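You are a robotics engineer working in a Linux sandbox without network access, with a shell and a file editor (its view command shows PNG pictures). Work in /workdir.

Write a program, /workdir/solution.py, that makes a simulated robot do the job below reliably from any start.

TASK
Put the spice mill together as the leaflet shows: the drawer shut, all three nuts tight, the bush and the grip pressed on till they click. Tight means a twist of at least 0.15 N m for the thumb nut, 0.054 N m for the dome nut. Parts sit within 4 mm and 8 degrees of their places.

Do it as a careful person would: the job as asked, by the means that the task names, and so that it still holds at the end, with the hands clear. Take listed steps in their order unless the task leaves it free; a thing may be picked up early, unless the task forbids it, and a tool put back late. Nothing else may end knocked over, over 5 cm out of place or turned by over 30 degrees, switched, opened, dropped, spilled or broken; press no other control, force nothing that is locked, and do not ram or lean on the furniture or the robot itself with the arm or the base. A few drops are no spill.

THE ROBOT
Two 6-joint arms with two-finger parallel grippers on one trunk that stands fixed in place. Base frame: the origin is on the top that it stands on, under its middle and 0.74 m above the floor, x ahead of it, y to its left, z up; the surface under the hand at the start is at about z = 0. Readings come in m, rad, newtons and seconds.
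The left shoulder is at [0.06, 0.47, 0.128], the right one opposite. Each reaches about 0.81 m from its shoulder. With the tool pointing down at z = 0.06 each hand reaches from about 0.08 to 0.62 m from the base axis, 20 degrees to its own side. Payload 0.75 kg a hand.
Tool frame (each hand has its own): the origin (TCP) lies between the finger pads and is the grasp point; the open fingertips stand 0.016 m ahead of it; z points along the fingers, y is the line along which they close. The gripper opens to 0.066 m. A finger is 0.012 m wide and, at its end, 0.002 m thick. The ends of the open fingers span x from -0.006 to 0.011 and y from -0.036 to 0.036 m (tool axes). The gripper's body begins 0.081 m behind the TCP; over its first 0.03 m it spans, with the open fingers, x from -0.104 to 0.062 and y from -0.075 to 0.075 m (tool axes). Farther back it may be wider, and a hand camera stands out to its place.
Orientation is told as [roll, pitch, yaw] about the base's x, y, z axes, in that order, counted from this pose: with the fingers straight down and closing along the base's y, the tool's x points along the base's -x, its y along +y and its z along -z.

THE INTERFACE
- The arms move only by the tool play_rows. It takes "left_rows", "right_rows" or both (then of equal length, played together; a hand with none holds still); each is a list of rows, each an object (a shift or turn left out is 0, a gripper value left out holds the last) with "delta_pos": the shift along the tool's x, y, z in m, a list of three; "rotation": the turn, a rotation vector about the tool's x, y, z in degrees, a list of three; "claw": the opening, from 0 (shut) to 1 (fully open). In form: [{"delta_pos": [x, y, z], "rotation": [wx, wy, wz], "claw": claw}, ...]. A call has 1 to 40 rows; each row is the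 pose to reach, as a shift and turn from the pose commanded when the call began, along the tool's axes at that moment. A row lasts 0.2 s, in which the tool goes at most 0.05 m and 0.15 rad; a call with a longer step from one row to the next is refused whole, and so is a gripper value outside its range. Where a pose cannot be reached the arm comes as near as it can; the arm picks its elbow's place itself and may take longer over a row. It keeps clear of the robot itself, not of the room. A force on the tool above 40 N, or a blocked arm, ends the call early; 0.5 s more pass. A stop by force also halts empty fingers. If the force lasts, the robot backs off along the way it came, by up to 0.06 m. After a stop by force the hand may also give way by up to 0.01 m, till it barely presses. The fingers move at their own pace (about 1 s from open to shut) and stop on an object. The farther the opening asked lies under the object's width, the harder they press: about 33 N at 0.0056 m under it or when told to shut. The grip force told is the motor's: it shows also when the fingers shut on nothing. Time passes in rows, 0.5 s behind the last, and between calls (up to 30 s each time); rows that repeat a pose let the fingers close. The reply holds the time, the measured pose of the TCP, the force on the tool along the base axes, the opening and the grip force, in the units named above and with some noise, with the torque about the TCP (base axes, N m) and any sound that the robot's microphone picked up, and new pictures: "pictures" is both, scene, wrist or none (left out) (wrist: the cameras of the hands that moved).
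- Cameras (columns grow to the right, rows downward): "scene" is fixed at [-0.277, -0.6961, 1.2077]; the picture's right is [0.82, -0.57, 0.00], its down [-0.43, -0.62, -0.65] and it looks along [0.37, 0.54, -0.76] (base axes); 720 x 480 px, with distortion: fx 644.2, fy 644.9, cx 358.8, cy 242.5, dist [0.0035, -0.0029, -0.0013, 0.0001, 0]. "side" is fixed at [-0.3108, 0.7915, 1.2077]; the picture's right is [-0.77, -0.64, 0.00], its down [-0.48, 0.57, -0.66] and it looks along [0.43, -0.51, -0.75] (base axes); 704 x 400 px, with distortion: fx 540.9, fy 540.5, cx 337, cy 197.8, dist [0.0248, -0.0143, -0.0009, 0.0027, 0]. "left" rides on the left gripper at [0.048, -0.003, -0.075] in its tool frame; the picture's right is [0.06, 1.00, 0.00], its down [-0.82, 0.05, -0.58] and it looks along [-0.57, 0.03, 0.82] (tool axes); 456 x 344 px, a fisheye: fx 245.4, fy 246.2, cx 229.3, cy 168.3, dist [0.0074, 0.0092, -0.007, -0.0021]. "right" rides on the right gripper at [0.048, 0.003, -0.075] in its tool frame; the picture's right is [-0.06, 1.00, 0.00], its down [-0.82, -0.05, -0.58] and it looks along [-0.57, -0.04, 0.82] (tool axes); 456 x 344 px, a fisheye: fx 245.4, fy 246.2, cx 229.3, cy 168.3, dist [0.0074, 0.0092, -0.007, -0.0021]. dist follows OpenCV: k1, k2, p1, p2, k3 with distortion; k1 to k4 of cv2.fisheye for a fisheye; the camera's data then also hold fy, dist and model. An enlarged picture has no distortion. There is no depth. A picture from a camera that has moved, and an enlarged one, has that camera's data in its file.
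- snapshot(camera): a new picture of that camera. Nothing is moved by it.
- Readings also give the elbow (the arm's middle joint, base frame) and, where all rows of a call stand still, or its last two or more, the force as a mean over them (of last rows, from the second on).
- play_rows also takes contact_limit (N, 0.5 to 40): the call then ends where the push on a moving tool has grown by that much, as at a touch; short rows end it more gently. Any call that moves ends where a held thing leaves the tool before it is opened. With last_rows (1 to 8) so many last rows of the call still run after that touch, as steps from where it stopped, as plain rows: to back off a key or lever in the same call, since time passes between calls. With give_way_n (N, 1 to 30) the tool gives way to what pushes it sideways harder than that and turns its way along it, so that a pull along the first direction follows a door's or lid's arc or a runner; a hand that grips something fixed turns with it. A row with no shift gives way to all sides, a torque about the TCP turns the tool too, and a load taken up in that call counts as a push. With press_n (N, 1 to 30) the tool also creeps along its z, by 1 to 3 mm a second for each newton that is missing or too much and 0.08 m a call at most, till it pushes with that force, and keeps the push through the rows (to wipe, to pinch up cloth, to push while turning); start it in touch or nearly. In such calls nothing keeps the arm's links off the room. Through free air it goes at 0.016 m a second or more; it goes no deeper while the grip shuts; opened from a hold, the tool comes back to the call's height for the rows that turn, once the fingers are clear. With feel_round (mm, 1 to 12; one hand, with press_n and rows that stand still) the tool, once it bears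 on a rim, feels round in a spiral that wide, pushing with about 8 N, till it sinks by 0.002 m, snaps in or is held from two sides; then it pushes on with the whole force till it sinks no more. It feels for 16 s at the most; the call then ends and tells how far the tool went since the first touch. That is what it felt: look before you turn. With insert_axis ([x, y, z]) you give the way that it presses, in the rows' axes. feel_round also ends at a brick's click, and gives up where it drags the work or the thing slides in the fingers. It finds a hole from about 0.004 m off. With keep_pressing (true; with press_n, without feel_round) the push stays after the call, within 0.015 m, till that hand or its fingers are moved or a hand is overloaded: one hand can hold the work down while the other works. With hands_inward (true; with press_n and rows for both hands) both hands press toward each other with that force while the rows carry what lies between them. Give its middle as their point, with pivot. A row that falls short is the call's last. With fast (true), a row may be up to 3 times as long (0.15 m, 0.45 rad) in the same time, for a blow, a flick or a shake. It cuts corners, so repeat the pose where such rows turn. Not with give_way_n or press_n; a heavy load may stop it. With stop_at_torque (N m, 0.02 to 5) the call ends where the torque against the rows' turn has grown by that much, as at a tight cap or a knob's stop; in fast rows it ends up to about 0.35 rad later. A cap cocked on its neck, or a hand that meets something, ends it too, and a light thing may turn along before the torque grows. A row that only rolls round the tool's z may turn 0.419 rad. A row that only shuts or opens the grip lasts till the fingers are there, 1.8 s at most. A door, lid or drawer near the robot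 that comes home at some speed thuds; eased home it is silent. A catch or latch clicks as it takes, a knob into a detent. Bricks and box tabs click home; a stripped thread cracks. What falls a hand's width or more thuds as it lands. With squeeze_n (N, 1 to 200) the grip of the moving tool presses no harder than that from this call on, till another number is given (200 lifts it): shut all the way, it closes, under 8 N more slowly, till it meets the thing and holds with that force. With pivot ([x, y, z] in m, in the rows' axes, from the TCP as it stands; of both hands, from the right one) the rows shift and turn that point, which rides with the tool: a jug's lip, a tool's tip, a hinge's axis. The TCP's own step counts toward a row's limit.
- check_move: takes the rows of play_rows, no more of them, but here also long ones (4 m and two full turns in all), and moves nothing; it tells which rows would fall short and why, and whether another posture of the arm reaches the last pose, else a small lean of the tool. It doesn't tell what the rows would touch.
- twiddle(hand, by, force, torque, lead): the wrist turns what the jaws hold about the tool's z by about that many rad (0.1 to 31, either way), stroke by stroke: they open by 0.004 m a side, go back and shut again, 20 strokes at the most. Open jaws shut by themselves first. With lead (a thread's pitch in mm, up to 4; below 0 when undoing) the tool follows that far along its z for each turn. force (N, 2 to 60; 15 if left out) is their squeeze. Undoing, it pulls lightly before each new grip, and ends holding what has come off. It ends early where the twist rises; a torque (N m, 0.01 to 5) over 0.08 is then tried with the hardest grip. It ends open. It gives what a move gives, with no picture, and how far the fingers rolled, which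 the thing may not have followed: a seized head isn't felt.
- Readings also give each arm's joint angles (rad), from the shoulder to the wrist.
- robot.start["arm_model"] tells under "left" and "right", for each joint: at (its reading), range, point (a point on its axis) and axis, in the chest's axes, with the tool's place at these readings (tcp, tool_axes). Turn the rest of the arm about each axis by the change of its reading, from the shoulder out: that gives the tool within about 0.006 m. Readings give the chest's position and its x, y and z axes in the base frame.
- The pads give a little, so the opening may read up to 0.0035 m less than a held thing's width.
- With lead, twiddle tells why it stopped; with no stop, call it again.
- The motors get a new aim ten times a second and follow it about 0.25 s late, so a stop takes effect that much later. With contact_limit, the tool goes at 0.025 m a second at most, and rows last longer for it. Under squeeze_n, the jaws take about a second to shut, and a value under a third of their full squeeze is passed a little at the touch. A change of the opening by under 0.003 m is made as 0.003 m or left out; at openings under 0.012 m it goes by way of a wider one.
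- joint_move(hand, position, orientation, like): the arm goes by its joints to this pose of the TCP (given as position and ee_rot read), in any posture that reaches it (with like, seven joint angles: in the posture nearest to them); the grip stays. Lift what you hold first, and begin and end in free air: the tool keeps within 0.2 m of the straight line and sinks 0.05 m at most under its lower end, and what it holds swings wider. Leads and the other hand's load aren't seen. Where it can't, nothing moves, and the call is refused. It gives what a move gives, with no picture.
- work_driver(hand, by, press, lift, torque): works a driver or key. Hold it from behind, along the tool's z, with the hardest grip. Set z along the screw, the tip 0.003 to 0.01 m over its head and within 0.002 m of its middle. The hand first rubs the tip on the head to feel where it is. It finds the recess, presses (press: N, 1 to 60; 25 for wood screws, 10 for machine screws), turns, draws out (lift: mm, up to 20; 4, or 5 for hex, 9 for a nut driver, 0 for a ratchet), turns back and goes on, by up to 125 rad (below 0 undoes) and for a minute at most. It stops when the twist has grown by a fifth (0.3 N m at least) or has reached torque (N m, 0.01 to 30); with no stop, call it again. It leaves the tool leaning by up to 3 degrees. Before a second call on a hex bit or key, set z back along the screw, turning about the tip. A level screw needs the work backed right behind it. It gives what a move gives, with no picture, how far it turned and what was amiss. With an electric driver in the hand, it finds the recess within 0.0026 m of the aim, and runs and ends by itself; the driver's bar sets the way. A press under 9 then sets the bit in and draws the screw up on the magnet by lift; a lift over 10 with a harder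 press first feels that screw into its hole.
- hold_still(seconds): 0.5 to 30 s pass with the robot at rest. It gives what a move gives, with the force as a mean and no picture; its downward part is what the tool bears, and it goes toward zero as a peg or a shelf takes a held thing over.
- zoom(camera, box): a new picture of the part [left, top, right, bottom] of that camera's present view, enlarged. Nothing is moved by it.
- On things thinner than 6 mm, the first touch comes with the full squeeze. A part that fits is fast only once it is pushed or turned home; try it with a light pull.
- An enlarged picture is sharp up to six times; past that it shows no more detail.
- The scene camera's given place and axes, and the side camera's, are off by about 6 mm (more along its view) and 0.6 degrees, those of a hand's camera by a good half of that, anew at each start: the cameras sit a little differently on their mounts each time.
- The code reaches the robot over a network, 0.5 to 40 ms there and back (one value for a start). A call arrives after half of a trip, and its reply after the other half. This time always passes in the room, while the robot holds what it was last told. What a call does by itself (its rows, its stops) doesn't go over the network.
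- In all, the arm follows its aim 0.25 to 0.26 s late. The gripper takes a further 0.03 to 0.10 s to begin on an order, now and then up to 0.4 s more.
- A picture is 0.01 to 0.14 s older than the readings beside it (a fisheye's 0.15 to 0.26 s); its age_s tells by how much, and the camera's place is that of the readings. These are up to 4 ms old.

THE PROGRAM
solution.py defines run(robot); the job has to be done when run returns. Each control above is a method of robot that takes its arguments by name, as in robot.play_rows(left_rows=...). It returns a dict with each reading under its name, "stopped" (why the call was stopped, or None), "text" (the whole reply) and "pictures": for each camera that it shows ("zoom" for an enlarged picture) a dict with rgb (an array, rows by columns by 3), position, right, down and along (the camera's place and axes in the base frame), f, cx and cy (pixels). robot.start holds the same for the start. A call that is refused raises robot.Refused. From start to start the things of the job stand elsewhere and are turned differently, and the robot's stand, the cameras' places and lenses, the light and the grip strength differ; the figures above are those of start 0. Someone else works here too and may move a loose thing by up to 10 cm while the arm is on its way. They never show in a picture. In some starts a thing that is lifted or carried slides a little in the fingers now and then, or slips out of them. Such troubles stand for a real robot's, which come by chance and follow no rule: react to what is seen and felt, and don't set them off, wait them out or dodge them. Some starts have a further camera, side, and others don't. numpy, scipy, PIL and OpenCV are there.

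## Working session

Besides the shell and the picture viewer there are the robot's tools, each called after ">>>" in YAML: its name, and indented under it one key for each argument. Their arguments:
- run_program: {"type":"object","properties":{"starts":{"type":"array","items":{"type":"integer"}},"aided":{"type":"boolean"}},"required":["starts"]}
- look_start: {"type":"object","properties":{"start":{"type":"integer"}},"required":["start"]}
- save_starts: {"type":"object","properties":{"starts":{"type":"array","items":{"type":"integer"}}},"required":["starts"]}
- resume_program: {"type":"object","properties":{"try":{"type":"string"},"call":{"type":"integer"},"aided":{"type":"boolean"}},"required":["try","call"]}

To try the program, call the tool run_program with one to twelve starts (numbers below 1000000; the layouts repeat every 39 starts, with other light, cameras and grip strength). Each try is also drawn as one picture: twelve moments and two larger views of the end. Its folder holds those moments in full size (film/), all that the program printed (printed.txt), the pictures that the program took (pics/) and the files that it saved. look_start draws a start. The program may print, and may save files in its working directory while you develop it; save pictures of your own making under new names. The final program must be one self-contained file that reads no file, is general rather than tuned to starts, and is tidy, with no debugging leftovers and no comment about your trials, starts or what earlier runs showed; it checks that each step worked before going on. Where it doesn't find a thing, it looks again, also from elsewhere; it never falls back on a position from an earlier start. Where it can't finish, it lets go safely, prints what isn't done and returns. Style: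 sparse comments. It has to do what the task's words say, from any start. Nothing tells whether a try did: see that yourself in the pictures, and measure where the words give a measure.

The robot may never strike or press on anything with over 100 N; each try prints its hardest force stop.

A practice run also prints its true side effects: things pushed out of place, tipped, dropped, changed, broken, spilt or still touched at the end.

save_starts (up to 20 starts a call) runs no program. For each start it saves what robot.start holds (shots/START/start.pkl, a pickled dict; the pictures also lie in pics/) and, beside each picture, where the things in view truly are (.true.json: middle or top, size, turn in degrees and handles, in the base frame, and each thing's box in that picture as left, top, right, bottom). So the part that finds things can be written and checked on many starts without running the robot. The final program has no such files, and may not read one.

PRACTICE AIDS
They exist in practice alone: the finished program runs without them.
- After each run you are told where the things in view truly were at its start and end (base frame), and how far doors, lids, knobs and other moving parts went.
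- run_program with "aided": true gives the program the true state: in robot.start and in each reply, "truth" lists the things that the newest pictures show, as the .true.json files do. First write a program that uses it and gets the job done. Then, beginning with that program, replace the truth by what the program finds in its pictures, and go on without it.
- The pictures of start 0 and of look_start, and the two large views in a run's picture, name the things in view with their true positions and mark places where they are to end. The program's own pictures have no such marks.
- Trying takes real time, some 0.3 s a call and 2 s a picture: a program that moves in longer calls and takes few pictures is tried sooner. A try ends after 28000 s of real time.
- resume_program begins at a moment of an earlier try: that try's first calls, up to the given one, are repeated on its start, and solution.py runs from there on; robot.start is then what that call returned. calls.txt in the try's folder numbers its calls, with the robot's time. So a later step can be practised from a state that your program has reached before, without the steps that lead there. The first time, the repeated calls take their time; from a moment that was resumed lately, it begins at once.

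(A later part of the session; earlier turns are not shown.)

```bash
cd /workdir; for d in runs/031_*; do echo "### $d"; grep "TROUBLE\|FAILED\|MISPL\|DONE\|pop\|thud\|crack\|left the tool" $d/trace.txt | cut -c1-130 | sed 's/; the commanded.*//' | head -16; done
```

```text
### runs/031_start39
890 TROUBLE a pose is out of reach
903 TROUBLE no free way for the left arm
912 TROUBLE no free way for the left arm
921 TROUBLE no free way for the left arm
930 TROUBLE no free way for the left arm
939 TROUBLE no free way for the left arm
948 TROUBLE no free way for the left arm
957 TROUBLE no free way for the left arm
963 FAILED Traceback (most recent call last):
### runs/031_start41
628 TROUBLE the fingers missed the spacer
637 TROUBLE the spacer is not where it lay
927 == end DONE t 1287.40
### runs/031_start42
281 STOP play_rows stopped in row 16 (right hand): the held thing left the tool
282 TROUBLE the spindle slipped out of the fingers
417 TROUBLE the ring does not go home
669     heard: thud
674 TROUBLE the thumb nut has come off
1209 TROUBLE the thumb nut was not found
1445 TROUBLE the thumb nut was not found
1681 TROUBLE the thumb nut was not found
1898 TROUBLE the thumb nut was not found
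2167 TROUBLE the fingers missed the thumb nut
2176 TROUBLE the thumb nut is not where it lay
2419 TROUBLE the thumb nut was not found
2596 TROUBLE the thumb nut is not where it lay
2602 FAILED Traceback (most recent call last):
### runs/031_start44
311 TROUBLE the ring is not where it lay
325 TROUBLE the ring is not where it lay
339 TROUBLE the ring is not where it lay
354 TROUBLE the ring is not where it lay
368 TROUBLE the ring is not where it lay
382 TROUBLE the ring is not where it lay
397 TROUBLE the ring is not where it lay
411 TROUBLE the ring is not where it lay
417 FAILED Traceback (most recent call last):
### runs/031_start45
269 TROUBLE the ring does not go in
320 TROUBLE the ring does not go in
371 TROUBLE the ring does not go in
424 TROUBLE the ring does not go in
481 TROUBLE the ring does not go in
529 TROUBLE the ring does not go in
579 TROUBLE the ring does not go in
631 TROUBLE the ring does not go in
646 FAILED Traceback (most recent call last):
### runs/031_start46
460 TROUBLE a pose is out of reach
922 TROUBLE the fingers missed the grip
974 == end DONE t 1334.70
### runs/031_start51
246 TROUBLE the fingers missed the spindle
408 TROUBLE the ring does not go in
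427 TROUBLE the ring is not where it lay
515 TROUBLE the bridge is not where it lay
922 TROUBLE the fingers missed the grip
938 TROUBLE the fingers missed the grip
954 TROUBLE the fingers missed the grip
971 TROUBLE the fingers missed the grip
988 TROUBLE the fingers missed the grip
1004 TROUBLE the fingers missed the grip
1021 TROUBLE the fingers missed the grip
1039 STOP play_rows stopped in row 15 (right hand): the held thing left the tool
1040 TROUBLE the grip slipped out of the fingers
1046 FAILED Traceback (most recent call last):
### runs/031_start58
828     heard: snap, pop
854 == end DONE t 1129.00
### runs/031_start59
236 MISPLACED grip 0.01
324 TROUBLE the spindle has moved
341 STOP play_rows stopped in row 4 (left hand): the held thing left the tool
342 TROUBLE the spindle slipped out of the fingers
838 TROUBLE the crank is not where it lay
852 TROUBLE the crank is not where it lay
866 TROUBLE the crank is not where it lay
881 TROUBLE the crank is not where it lay
895 TROUBLE the crank is not where it lay
909 TROUBLE the crank is not where it lay
924 TROUBLE the crank is not where it lay
938 TROUBLE the crank is not where it lay
944 FAILED Traceback (most recent call last):
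### runs/031_start64
171 TROUBLE the ring is not where it lay
196 TROUBLE the ring is not where it lay
221 TROUBLE the ring is not where it lay
244 TROUBLE the ring is not where it lay
271 TROUBLE the ring is not where it lay
319 TROUBLE the drawer is not where it lay
342 TROUBLE no free way for the left arm
371 TROUBLE no free way for the left arm
386 FAILED Traceback (most recent call last):
### runs/031_start66
428 TROUBLE the ring does not go in
445 TROUBLE the ring is not where it lay
506 STOP play_rows stopped in row 5 (left hand): the held thing left the tool
507 TROUBLE the hopper slipped out of the fingers
544 TROUBLE the fingers missed the hopper
553 TROUBLE the hopper is not where it lay
919 TROUBLE the hopper was not found
1272 TROUBLE the hopper was not found
1627 TROUBLE the hopper was not found
1984 TROUBLE the hopper was not found
2343 TROUBLE the hopper was not found
2349 FAILED Traceback (most recent call last):
### runs/031_start75
646 TROUBLE the fingers missed the spacer
655 TROUBLE the spacer is not where it lay
887     heard: pop
890     heard: pop
919 == end DONE t 1224.00
```

```bash
cd /workdir; for s in 44 64 59 51 66; do echo "## $s"; grep -B2 -m2 "not where it lay" runs/031_start$s/trace.txt | cut -c1-150; done; grep -B2 "drawer is not where" runs/031_start64/trace.txt | cut -c1-150; cat cr.py; python3 - <<'EOF'
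import glob,re,collections,numpy as np
d=collections.defaultdict(list)
for f in glob.glob('/workdir/runs/031_*/trace.txt'):
    for l in open(f):
        m=re.match(r'\d+\s+sight ([a-z ]+) ([\d.]+)',l)
        if m: d[m[1]].append(float(m[2]))
for k,v in d.items(): print(k,sorted(v))
EOF
```

```text
## 44
308   plan ring 0.6s left final 0.35 [-147.94  272.29] [0. 0.] lean [25, 25]
311   sight ring 0.01 [-42.83  -3.54  -0.02]
311 TROUBLE the ring is not where it lay
--
322   plan ring 0.6s left final 0.34 [-228.12  261.12] [0. 0.] lean [25, 25]
325   sight ring 0.05 [-0.44  0.76  0.02]
325 TROUBLE the ring is not where it lay
## 64
168   plan ring 8.1s right relay 1.78 [-141.25   -0.61] [155.77  27.63] lean [20, 20]
171   sight ring 0.07 [-0.06  1.53  0.15]
171 TROUBLE the ring is not where it lay
--
192   plan ring 8.6s right relay 1.78 [-140.42   -0.44] [155.77  27.63] lean [20, 20]
196   sight ring 0.08 [-0.88  1.61  0.11]
196 TROUBLE the ring is not where it lay
## 59
834   plan crank 0.2s right relay 1.40 [ -24.97 -398.88] [-113.48 -153.88] lean [10, 10]
838   sight crank 0.04 [-1.94 -1.37  0.34]
838 TROUBLE the crank is not where it lay
--
849   plan crank 0.3s right relay 1.51 [ -24.61 -398.99] [-113.48 -153.88] lean [10, 10]
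852   sight crank 0.08 [-2.36 -1.21  0.34]
852 TROUBLE the crank is not where it lay
## 51
424   plan ring 0.8s right final 0.39 [-183.17  138.31] [0. 0.] lean [25, 25]
427   sight ring 0.07 [-1.48  0.    0.07]
427 TROUBLE the ring is not where it lay
--
512   plan bridge 0.1s right final 0.38 [-253.69  321.66] [0. 0.] lean [20, 20]
515   sight bridge 0.00 [-57.97  10.21   0.01]
515 TROUBLE the bridge is not where it lay
## 66
442   plan ring 0.7s right final 0.39 [-217.61  106.9 ] [0. 0.] lean [25, 25]
445   sight ring 0.05 [-1.2  -0.14 -0.03]
445 TROUBLE the ring is not where it lay
--
550   plan hopper 0.2s right final 3.14 [ 93.67 368.31] [0. 0.] lean [37, 37]
553   sight hopper 0.02 [-14.21  -0.28   0.09]
553 TROUBLE the hopper is not where it lay
316   plan drawer 0.9s left relay 3.59 [  9.67 152.32] [166.42 337.21] lean [10, 10]
319   sight drawer 0.05 [-26.23  15.12   0.07]
319 TROUBLE the drawer is not where it lay
"""cr.py run:n,n  [half mm] : crops round the fitted thing, plain and with overlay"""
from ov import *
half=float(os.environ.get('H',22)); ims=[]; ims2=[]
for spec in sys.argv[1:]:
    r,ns=spec.split(':'); F=fits(r)
    for n in map(int,ns.split(',')):
        f=[f for k,f in F.items() if k[0]==n][-1]; v=View(f[0]); T=f[2]
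        P=v.outline(f[1],T,())[1]; c=(P.min(0)+P.max(0))/2 if os.environ.get('M') else v.pixels(T[None,:3,3])[0]
        sc=150/(half*v.f[0]/T[2,3]/1000)
        for out,items in ((ims,[]),(ims2,[f[1:4]])):
            out.append(cv2.getRectSubPix(draw(f[0],items,sc),(300,300),tuple((c+.5)*sc)))
        cv2.putText(ims[-1],'%d %.2f'%(n,f[4]),(4,16),0,0.5,(255,0,0),1)
mont(ims+ims2,'v/a.png',len(ims),1,False)
collar [0.1, 0.21, 0.23, 0.26, 0.26, 0.32, 0.33, 0.36]
drawer [0.05, 0.28, 0.28, 0.28, 0.28, 0.28, 0.31, 0.31, 0.32, 0.33, 0.33, 0.35, 0.39, 0.39, 0.39, 0.4]
spindle [0.21, 0.23, 0.26, 0.27, 0.27, 0.29, 0.31, 0.31, 0.32, 0.32, 0.34, 0.35, 0.35, 0.36, 0.37, 0.38, 0.38, 0.41, 0.44, 0.45]
ring [0.01, 0.05, 0.05, 0.06, 0.07, 0.07, 0.07, 0.07, 0.07, 0.07, 0.07, 0.07, 0.08, 0.08, 0.08, 0.09, 0.1, 0.1, 0.14, 0.14, 0.15, 0.17, 0.19, 0.2, 0.2, 0.21, 0.22, 0.22, 0.23, 0.23, 0.24, 0.24, 0.24, 0.24, 0.25, 0.25, 0.26, 0.27]
hopper [0.02, 0.23, 0.24, 0.31, 0.31, 0.32, 0.32, 0.35, 0.37, 0.39, 0.4]
bridge [0.0, 0.18, 0.21, 0.24, 0.24, 0.26, 0.26, 0.28, 0.29, 0.3, 0.31]
thumb nut [0.01, 0.01, 0.11, 0.36, 0.39, 0.39, 0.39, 0.41, 0.42, 0.42, 0.42, 0.42, 0.42, 0.43, 0.43, 0.43, 0.43, 0.43, 0.43, 0.44, 0.44, 0.45, 0.45, 0.45, 0.46, 0.47]
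bush [0.3, 0.35, 0.36, 0.39, 0.41, 0.44, 0.45]
spacer [0.01, 0.01, 0.31, 0.36, 0.36, 0.39, 0.4, 0.4, 0.4, 0.41, 0.42]
crank [0.0, 0.04, 0.04, 0.04, 0.04, 0.05, 0.07, 0.08, 0.32, 0.33, 0.35, 0.36, 0.4, 0.4, 0.46]
dome nut [0.12, 0.24, 0.24, 0.3, 0.32, 0.33, 0.34]
grip [0.35, 0.35, 0.36, 0.36, 0.37, 0.37, 0.38, 0.39, 0.4, 0.43, 0.45, 0.46, 0.47, 0.47]
```

```bash
cd /workdir; ls; wc -l src/*.py exp/*.py; cat mk.sh
```

```text
__pycache__
build.sh
ck.py
cr.py
data.py
dev.py
exp
mk.sh
mk2.sh
mont.py
mv.py
old
ov.py
pics
plot.py
runs
shots
solution.py
src
start0
t10.py
t11.py
t12.py
t16.py
t17.py
t18.py
t19.py
t20.py
t21.py
t22.py
t23.py
t24.py
t25.py
t26.py
t27.py
t28.py
t29.py
t30.py
t31.py
t32.py
t33.py
t34.py
t35.py
t36.py
t40.py
t41.py
t42.py
t43.py
t44.py
t45.py
t46.py
t47.py
t48.py
t9.py
v
   309 src/arm.py
   290 src/find.py
   103 src/geo.py
   378 src/job.py
   125 src/parts.py
   137 src/room.py
   197 src/scene.py
   376 src/steps.py
   261 src/vis.py
    89 exp/dev.py
     9 exp/e1.py
    20 exp/e10.py
    32 exp/e11.py
    26 exp/e2.py
    33 exp/e3.py
    36 exp/e4.py
    31 exp/e5.py
    37 exp/e6.py
    32 exp/e7.py
    23 exp/e8.py
    26 exp/e9.py
    89 exp/log.py
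     2 exp/mills.py
     4 exp/things.py
    21 exp/truth.py
  2686 total
#!/bin/bash
# mk.sh [last step] [run dir] [step to resume]
cd /workdir
if [ -n "$2" ]; then R="('/workdir/runs/$2/ck_$3.pkl', '${4:-$3}')"; python3 -c "import pickle;print('call',pickle.load(open('/workdir/runs/$2/ck_$3.pkl','rb'))[0])"; else R=None; fi
printf "\nRESUME = $R\nLAST = '$1'\n" > /tmp/cfg.py
./build.sh src/geo.py src/vis.py src/arm.py src/room.py src/parts.py src/scene.py src/find.py src/job.py src/steps.py exp/log.py exp/mills.py exp/truth.py /tmp/cfg.py exp/dev.py
```

```bash
cd /workdir; cat src/geo.py src/vis.py
```

```text
"""Assembles the spice mill with two arms, guided by the hand cameras."""
import collections
import contextlib
import itertools
import math

import cv2
import numpy as np
from scipy.spatial import ConvexHull
from scipy.spatial.transform import Rotation

MM = 0.001
DEG = math.pi / 180
EX, EY, EZ = np.eye(3)
DOWN = np.diag([-1.0, 1.0, -1.0])


class Trouble(Exception):
    pass


# ---------------------------------------------------------------- geometry

def first(row):
    return row[0]


def norm(v):
    return float(np.linalg.norm(v))


def unit(v):
    return np.asarray(v, float) / norm(v)


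def rot(v):
    return cv2.Rodrigues(np.asarray(v, float).reshape(3, 1))[0]


def rotvec(R):
    v = np.array([R[2, 1] - R[1, 2], R[0, 2] - R[2, 0], R[1, 0] - R[0, 1]]) / 2
    s, c = norm(v), (R[0, 0] + R[1, 1] + R[2, 2] - 1) / 2
    if c < -0.9:
        return Rotation.from_matrix(R).as_rotvec()
    return v * math.atan2(s, c) / s if s > 1e-12 else v


def ry(a):
    c, s = math.cos(a), math.sin(a)
    return np.array([[c, 0, s], [0, 1, 0], [-s, 0, c]])


def rz(a):
    c, s = math.cos(a), math.sin(a)
    return np.array([[c, -s, 0], [s, c, 0], [0, 0, 1]])


def pose(R=None, p=(0, 0, 0)):
    T = np.eye(4)
    if R is not None:
        T[:3, :3] = R
    T[:3, 3] = p
    return T


def shift(x=0.0, y=0.0, z=0.0):
    return pose(None, (x, y, z))


def inv(T):
    return pose(T[:3, :3].T, -T[:3, :3].T @ T[:3, 3])


def apply(T, P):
    return np.asarray(P, float) @ T[:3, :3].T + T[:3, 3]


def moved(T, d):
    return T @ pose(rot(d[3:]), d[:3])


def offset(A, B):
    D = inv(A) @ B
    return np.concatenate([D[:3, 3], rotvec(D[:3, :3])])


def wrap(a, period=2 * math.pi):
    return (a + period / 2) % period - period / 2


def bearing(v):
    return math.atan2(v[1], v[0])


def info(mm, deg, R=np.eye(3)):
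    """Information of a pose known to within mm and deg along the axes in which R is its attitude."""
    A = np.kron(np.eye(2), R)
    return A.T @ np.diag(1 / np.r_[np.ones(3) * mm * MM, np.ones(3) * deg * DEG]**2) @ A


def attitude(heading, lean=0.0, roll=0.0):
    """A tool pointing down, its tip swung by lean toward the heading."""
    return rz(heading) @ ry(-lean) @ DOWN @ rz(roll)



# ---------------------------------------------------------------- shapes

class Lathe:
    """A turned solid: (r, z) corners in mm, counter-clockwise round its section."""

    def __init__(self, profile, at=(0, 0, 0), R=None, soft=()):
        self.pr = np.array(profile, float) / 1000
        self.T = pose(R, np.array(at) / 1000)
        self.soft = soft
        a, b = self.pr, np.roll(self.pr, -1, 0)
        keep = (a[:, 0] > 0) | (b[:, 0] > 0)
        self.a, self.b = a[keep], b[keep]

    def hits(self, P, D):
        o, d = (P - self.T[:3, 3]) @ self.T[:3, :3], D @ self.T[:3, :3]
        dz = np.where(np.abs(d[:, 2]) < 1e-9, 1e-9, d[:, 2])
        best = np.full(len(P), np.inf)
        dd, od, oo = (d[:, :2]**2).sum(1), (o[:, :2] * d[:, :2]).sum(1), (o[:, :2]**2).sum(1)
        for (r0, z0), (r1, z1) in zip(self.a, self.b):
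            if abs(z1 - z0) < 1e-6:
                t = (z0 - o[:, 2]) / dz
                rr = oo + 2 * od * t + dd * t * t
                best = np.where((t > 0) & (t < best) & (rr >= min(r0, r1)**2) & (rr <= max(r0, r1)**2), t, best)
                continue
            k = (r1 - r0) / (z1 - z0)
            u, v = r0 + k * (o[:, 2] - z0), k * dz
            A, B, C = dd - v * v, od - u * v, oo - u * u
            A = np.where(np.abs(A) < 1e-12, 1e-12, A)
            disc = B * B - A * C
            root = np.sqrt(np.maximum(disc, 0))
            for t in ((-B - root) / A, (-B + root) / A):
                z = o[:, 2] + t * dz
                best = np.where((disc > 0) & (t > 0) & (t < best) & (z >= min(z0, z1)) & (z <= max(z0, z1)), t, best)
        return best

    def edges(self, eye, step):
        e = (eye - self.T[:3, 3]) @ self.T[:3, :3]
        out, n = [], len(self.pr)
        for i, (r, z) in enumerate(self.pr):
            (rp, zp), (rn, zn) = self.pr[i - 1], self.pr[(i + 1) % n]
            n0, n1 = unit([z - zp, rp - r]), unit([zn - z, r - rn])
            if r > 0:
                m = max(12, int(2 * math.pi * r / step))
                a = (np.arange(m) + 0.5) * 2 * math.pi / m
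                c, s, one = np.cos(a), np.sin(a), np.ones(m)
                P, N = np.c_[r * c, r * s, z * one], unit(n0 + n1)
                v = e - P
                rad = v[:, 0] * c + v[:, 1] * s
                outline = (rad * n0[0] + v[:, 2] * n0[1]) * (rad * n1[0] + v[:, 2] * n1[1]) < 0
                rows = np.c_[P, -s, c, 0 * one, N[0] * c, N[0] * s, N[1] * one, outline]
                out.append(rows[outline] if i in self.soft else rows)
            length = math.hypot(rn - r, zn - z)
            if zn > z + 1e-6 and max(r, rn) > 0:
                cos = -(n1[1] * (e[2] - z) - n1[0] * r) / (n1[0] * max(math.hypot(e[0], e[1]), 1e-9))
                if abs(cos) < 1:
                    m = max(1, round(length / step))
                    t = (np.arange(m) + 0.5) / m
                    for a in math.atan2(e[1], e[0]) + np.array([1, -1]) * math.acos(cos):
                        c, s = math.cos(a), math.sin(a)
                        rr = r + (rn - r) * t
                        rest = [(rn - r) * c / length, (rn - r) * s / length, (zn - z) / length, n1[0] * c, n1[0] * s, n1[1], 1]
                        out.append(np.c_[rr * c, rr * s, z + (zn - z) * t, np.tile(rest, (m, 1))])
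        E = np.vstack(out)
        R = self.T[:3, :3].T
        return np.c_[apply(self.T, E[:, :3]), E[:, 3:6] @ R, E[:, 6:9] @ R, E[:, 9]]


class Hull:
    """The convex hull of some corners, in mm."""

    def __init__(self, corners):
        self.V = np.array(corners, float) / 1000
        h = ConvexHull(self.V)
        self.planes = np.unique(h.equations.round(7), axis=0)
        self.lines = []
        for i, (face, others) in enumerate(zip(h.simplices, h.neighbors)):
            for k, j in enumerate(others):
                if j > i and h.equations[i, :3] @ h.equations[j, :3] < 0.99:
                    a, b = self.V[np.delete(face, k)]
                    self.lines.append((a, b, h.equations[i, :3], h.equations[j, :3]))

    def hits(self, P, D):
        den = D @ self.planes[:, :3].T
        den = np.where(np.abs(den) < 1e-12, 1e-12, den)
        t = -(P @ self.planes[:, :3].T + self.planes[:, 3]) / den
        t0, t1 = np.where(den < 0, t, -np.inf).max(1), np.where(den > 0, t, np.inf).min(1)
        return np.where((t0 < t1) & (t1 > 0), np.maximum(t0, 0), np.inf)

    def edges(self, eye, step):
        out = [np.zeros((0, 10))]
        for a, b, n0, n1 in self.lines:
            f0, f1 = n0 @ (eye - a) > 0, n1 @ (eye - a) > 0
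            if f0 or f1:
                m = max(1, round(np.linalg.norm(b - a) / step))
                t = (np.arange(m)[:, None] + 0.5) / m
                out.append(np.c_[a + (b - a) * t, np.tile([*unit(b - a), *unit(n0 + n1), f0 != f1], (m, 1))])
        return np.vstack(out)


def box(xs, ys, zs):
    return Hull([(x, y, z) for x in xs for y in ys for z in zs])


def tube(r_in, r_out, z0, z1, at=(0, 0, 0)):
    return Lathe([(r_in, z0), (r_out, z0), (r_out, z1), (r_in, z1)], at)


def first_hit(bodies, P, D):
    best = np.full(len(P), np.inf)
    for shape, T in bodies:
        o, d = (P - T[:3, 3]) @ T[:3, :3], D @ T[:3, :3]
        for solid in shape:
            best = np.minimum(best, solid.hits(o, d))
    return best


# ---------------------------------------------------------------- pictures

class View:
    """A picture; points and poses handed to it are in its camera's frame."""

    def __init__(self, pic):
        self.rgb = pic['rgb']
        self.h, self.w = self.rgb.shape[:2]
        self.f = np.array([pic['f'], pic.get('fy', pic['f'])])
        self.c = np.array([pic['cx'], pic['cy']])
        self.fisheye = pic.get('model') == 'fisheye'
        self.k = pic.get('dist', [0] * 5)
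        U, _, V = np.linalg.svd(np.array([pic['right'], pic['down'], pic['along']]).T)
        self.told = pose(U @ V, pic['position'])
        self.maps = {}
        self.smooth = cv2.GaussianBlur(self.rgb.astype(np.float32), (0, 0), 0.7)
        self.log = np.log(self.smooth + 20)

    def bend(self, t):
        k, u = self.k, t * t
        return 1 + u * (k[0] + u * (k[1] + (u * (k[2] + u * k[3]) if self.fisheye else 0)))

    def pixels(self, P):
        r = np.maximum(np.hypot(P[:, 0], P[:, 1]), 1e-9)
        t = np.arctan2(r, P[:, 2]) if self.fisheye else np.minimum(r / np.maximum(P[:, 2], 1e-6), 20)
        return P[:, :2] * (t * self.bend(np.minimum(t, 1.3)) / r)[:, None] * self.f + self.c

    def rays(self, px):
        u = (px - self.c) / self.f
        r = t = np.maximum(np.hypot(u[:, 0], u[:, 1]), 1e-9)
        for _ in range(4):
            t = r / self.bend(np.minimum(t, 1.3))
        t = t if self.fisheye else np.arctan(t)
        return np.c_[u * (np.sin(t) / r)[:, None], np.cos(t)]

    def inside(self, px, margin=3):
        ok = (px[:, 0] > margin) & (px[:, 1] > margin) & (px[:, 0] < self.w - 1 - margin) & (px[:, 1] < self.h - 1 - margin)
        return ok & (np.linalg.norm(px - self.c, axis=1) < 250) if self.fisheye else ok

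    def sample(self, image, px):
        n = px.size // 2
        sheet = np.resize(px.astype(np.float32), (n // 256 + 1, 256, 2))
        values = cv2.remap(image, sheet, None, cv2.INTER_LINEAR, borderMode=cv2.BORDER_REPLICATE)
        return values.reshape(-1, *image.shape[2:])[:n].reshape(px.shape[:-1] + image.shape[2:])

    def outline(self, shape, T, others=(), spacing=5, only=False):
        """Visible edge points of a shape: own-frame points, pixels, outward normals, outline flags."""
        eye = inv(T)[:3, 3]
        step = spacing * np.linalg.norm(eye) / self.f[0]
        E = np.vstack([np.c_[e, np.full(len(e), i)] for i, e in enumerate(s.edges(eye, step) for s in shape)])
        P = apply(T, E[:, :3])
        px = self.pixels(P)
        keep = self.inside(px) & (P[:, 2] > 0.005) & ((E[:, 9] > 0) | (not only))
        E, P, px = E[keep], P[keep], px[keep]
        Q = P + E[:, 6:9] @ T[:3, :3].T * 3e-4
        dist = np.linalg.norm(Q, axis=1)
        keep = first_hit([(shape, T), *others], Q, -Q / dist[:, None]) > dist
        tangent = self.pixels(P + E[:, 3:6] @ T[:3, :3].T * 1e-4) - px
        size = np.linalg.norm(tangent, axis=1)
        keep &= size > 0.2e-4 * self.f[0] / dist
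        n = np.c_[tangent[:, 1], -tangent[:, 0]] / np.maximum(size, 1e-12)[:, None]
        n *= np.where(((self.pixels(Q) - px) * n).sum(1) < 0, -1, 1)[:, None]
        return E[keep, :3], px[keep], n[keep], E[keep, 9] > 0, E[keep, 10].astype(int)

    def peaks(self, px, n, reach):
        """Offsets and strengths of the strongest colour steps along each normal."""
        s = np.arange(-reach - 2, reach + 3)
        line = px[:, None] + s[None, :, None] * n[:, None]
        side = np.c_[-n[:, 1], n[:, 0]][:, None]
        prof = sum(self.sample(self.smooth, line + k * side) for k in (-2, -1, 0, 1, 2)) / 5
        g = np.linalg.norm(prof[:, 2:] - prof[:, :-2], axis=2) / 2
        a, b, c = g[:, :-2], g[:, 1:-1], g[:, 2:]
        top = np.where((b >= a) & (b > c), b, 0) / (prof[:, 2:-2].mean(2) + 20)
        off = s[2:-2] + 0.5 * (a - c) / np.minimum(a - 2 * b + c, -1e-9) * (top > 0)
        idx = np.argsort(-top, axis=1)[:, :4]
        return np.take_along_axis(off, idx, 1), np.take_along_axis(top, idx, 1)


def responses(view, scale):
    """For eight edge directions, how clearly the picture shows such an edge near each pixel."""
    im = cv2.GaussianBlur(cv2.resize(view.log, None, fx=1 / scale, fy=1 / scale, interpolation=cv2.INTER_AREA), (0, 0), 0.6)
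    gx, gy = cv2.Sobel(im, -1, 1, 0, scale=0.125), cv2.Sobel(im, -1, 0, 1, scale=0.125)
    xx, xy, yy = (gx * gx).sum(2), (gx * gy).sum(2), (gy * gy).sum(2)
    size = np.sqrt(xx + yy)
    gain = size / (size + 0.06) / (xx + yy + 1e-9)
    maps = []
    for a in np.arange(8) * math.pi / 4:
        m = np.maximum((xx - yy) * math.cos(a) + 2 * xy * math.sin(a), 0) * gain
        m = cv2.GaussianBlur(cv2.dilate(m.astype(np.float32), np.ones((3, 3))), (0, 0), 0.8)
        maps.append(m - 0.7 * cv2.GaussianBlur(m, (0, 0), 6))
    return maps


def shifts(view, px, n, w, reach, scale, gate):
    """Scores of an outline at all shifts within reach (pixels)."""
    if scale not in view.maps:
        view.maps[scale] = responses(view, scale)
    r = math.ceil(reach / scale)
    gate = 1 if gate is None else cv2.resize(gate, view.maps[scale][0].shape[::-1], interpolation=cv2.INTER_AREA)
    maps = [np.pad(m * gate, r + 2) for m in view.maps[scale]]
    at = np.round((px + 0.5) / scale - 0.5).astype(int) + 2
    bins = np.round(np.arctan2(n[:, 1], n[:, 0]) * 8 / math.pi).astype(int) % 8
    total = np.zeros((2 * r + 1, 2 * r + 1), np.float32)
    for (x, y), b, k in zip(at, bins, w):
        total += k * maps[b][y:y + 2 * r + 1, x:x + 2 * r + 1]
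    return total / (w.sum() + 3), r


def coarse(view, shape, T, others, reach, scale=3, gate=None):
    """Shifts a shape across the picture to where its edges show best; the gate weighs the pixels."""
    P, px, n, ol, _ = view.outline(shape, T, others, max(7, 1.5 * scale))
    if len(px) < 5:
        return T, 0.0
    total, r = shifts(view, px, n, np.where(ol, 1, 0.5), reach, scale, gate)
    y, x = np.unravel_index(total.argmax(), total.shape)
    mid = px.mean(0)
    a, b = view.rays(np.array([mid, mid + np.array([x - r, y - r]) * scale]))
    return pose(rot(np.cross(a, b))) @ T, total.max()


def refine(view, shape, T, prior, others=(), reaches=(10, 5, 3), keep=None, only=False):
    """Fits a pose to the picture's edges. prior: (pose, 6 x 6 information in its frame)."""
    for reach in reaches:
        P, px, n, ol, idx = view.outline(shape, T, others, only=only)
        if len(px) < 5:
            return T, prior[1], 0.0
        off, g = view.peaks(px, n, reach)
        w0 = g / (g + 0.04) * np.where(ol, 1, 0.6)[:, None] * (g > 0.012)
        for sigma in reach * np.array([0.6, 0.45, 0.3, 0.22]):
            X = apply(T, P)
            now = view.pixels(X)
            G = np.stack([((view.pixels(X + 1e-5 * e) - now) * n).sum(1) for e in T[:3, :3].T], 1) / 1e-5
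            J = np.c_[G, np.cross(P, G)]
            r = off + ((px - now) * n).sum(1)[:, None]
            w = w0 / (1 + (r / sigma)**2)**2
            pick = w.argmax(1)[:, None]
            r, w = np.take_along_axis(r, pick, 1)[:, 0], np.take_along_axis(w, pick, 1)[:, 0]
            H = (J.T * w) @ J / 4
            T = moved(T, np.linalg.solve(H + prior[1], J.T @ (w * r) / 4 - prior[1] @ offset(prior[0], T)))
    if keep is not None:
        keep.update(P=P, px=px, n=n, r=r, w=w, idx=idx, ol=ol, J=J)
    return T, H, w.sum() / (len(w) + 6)
```

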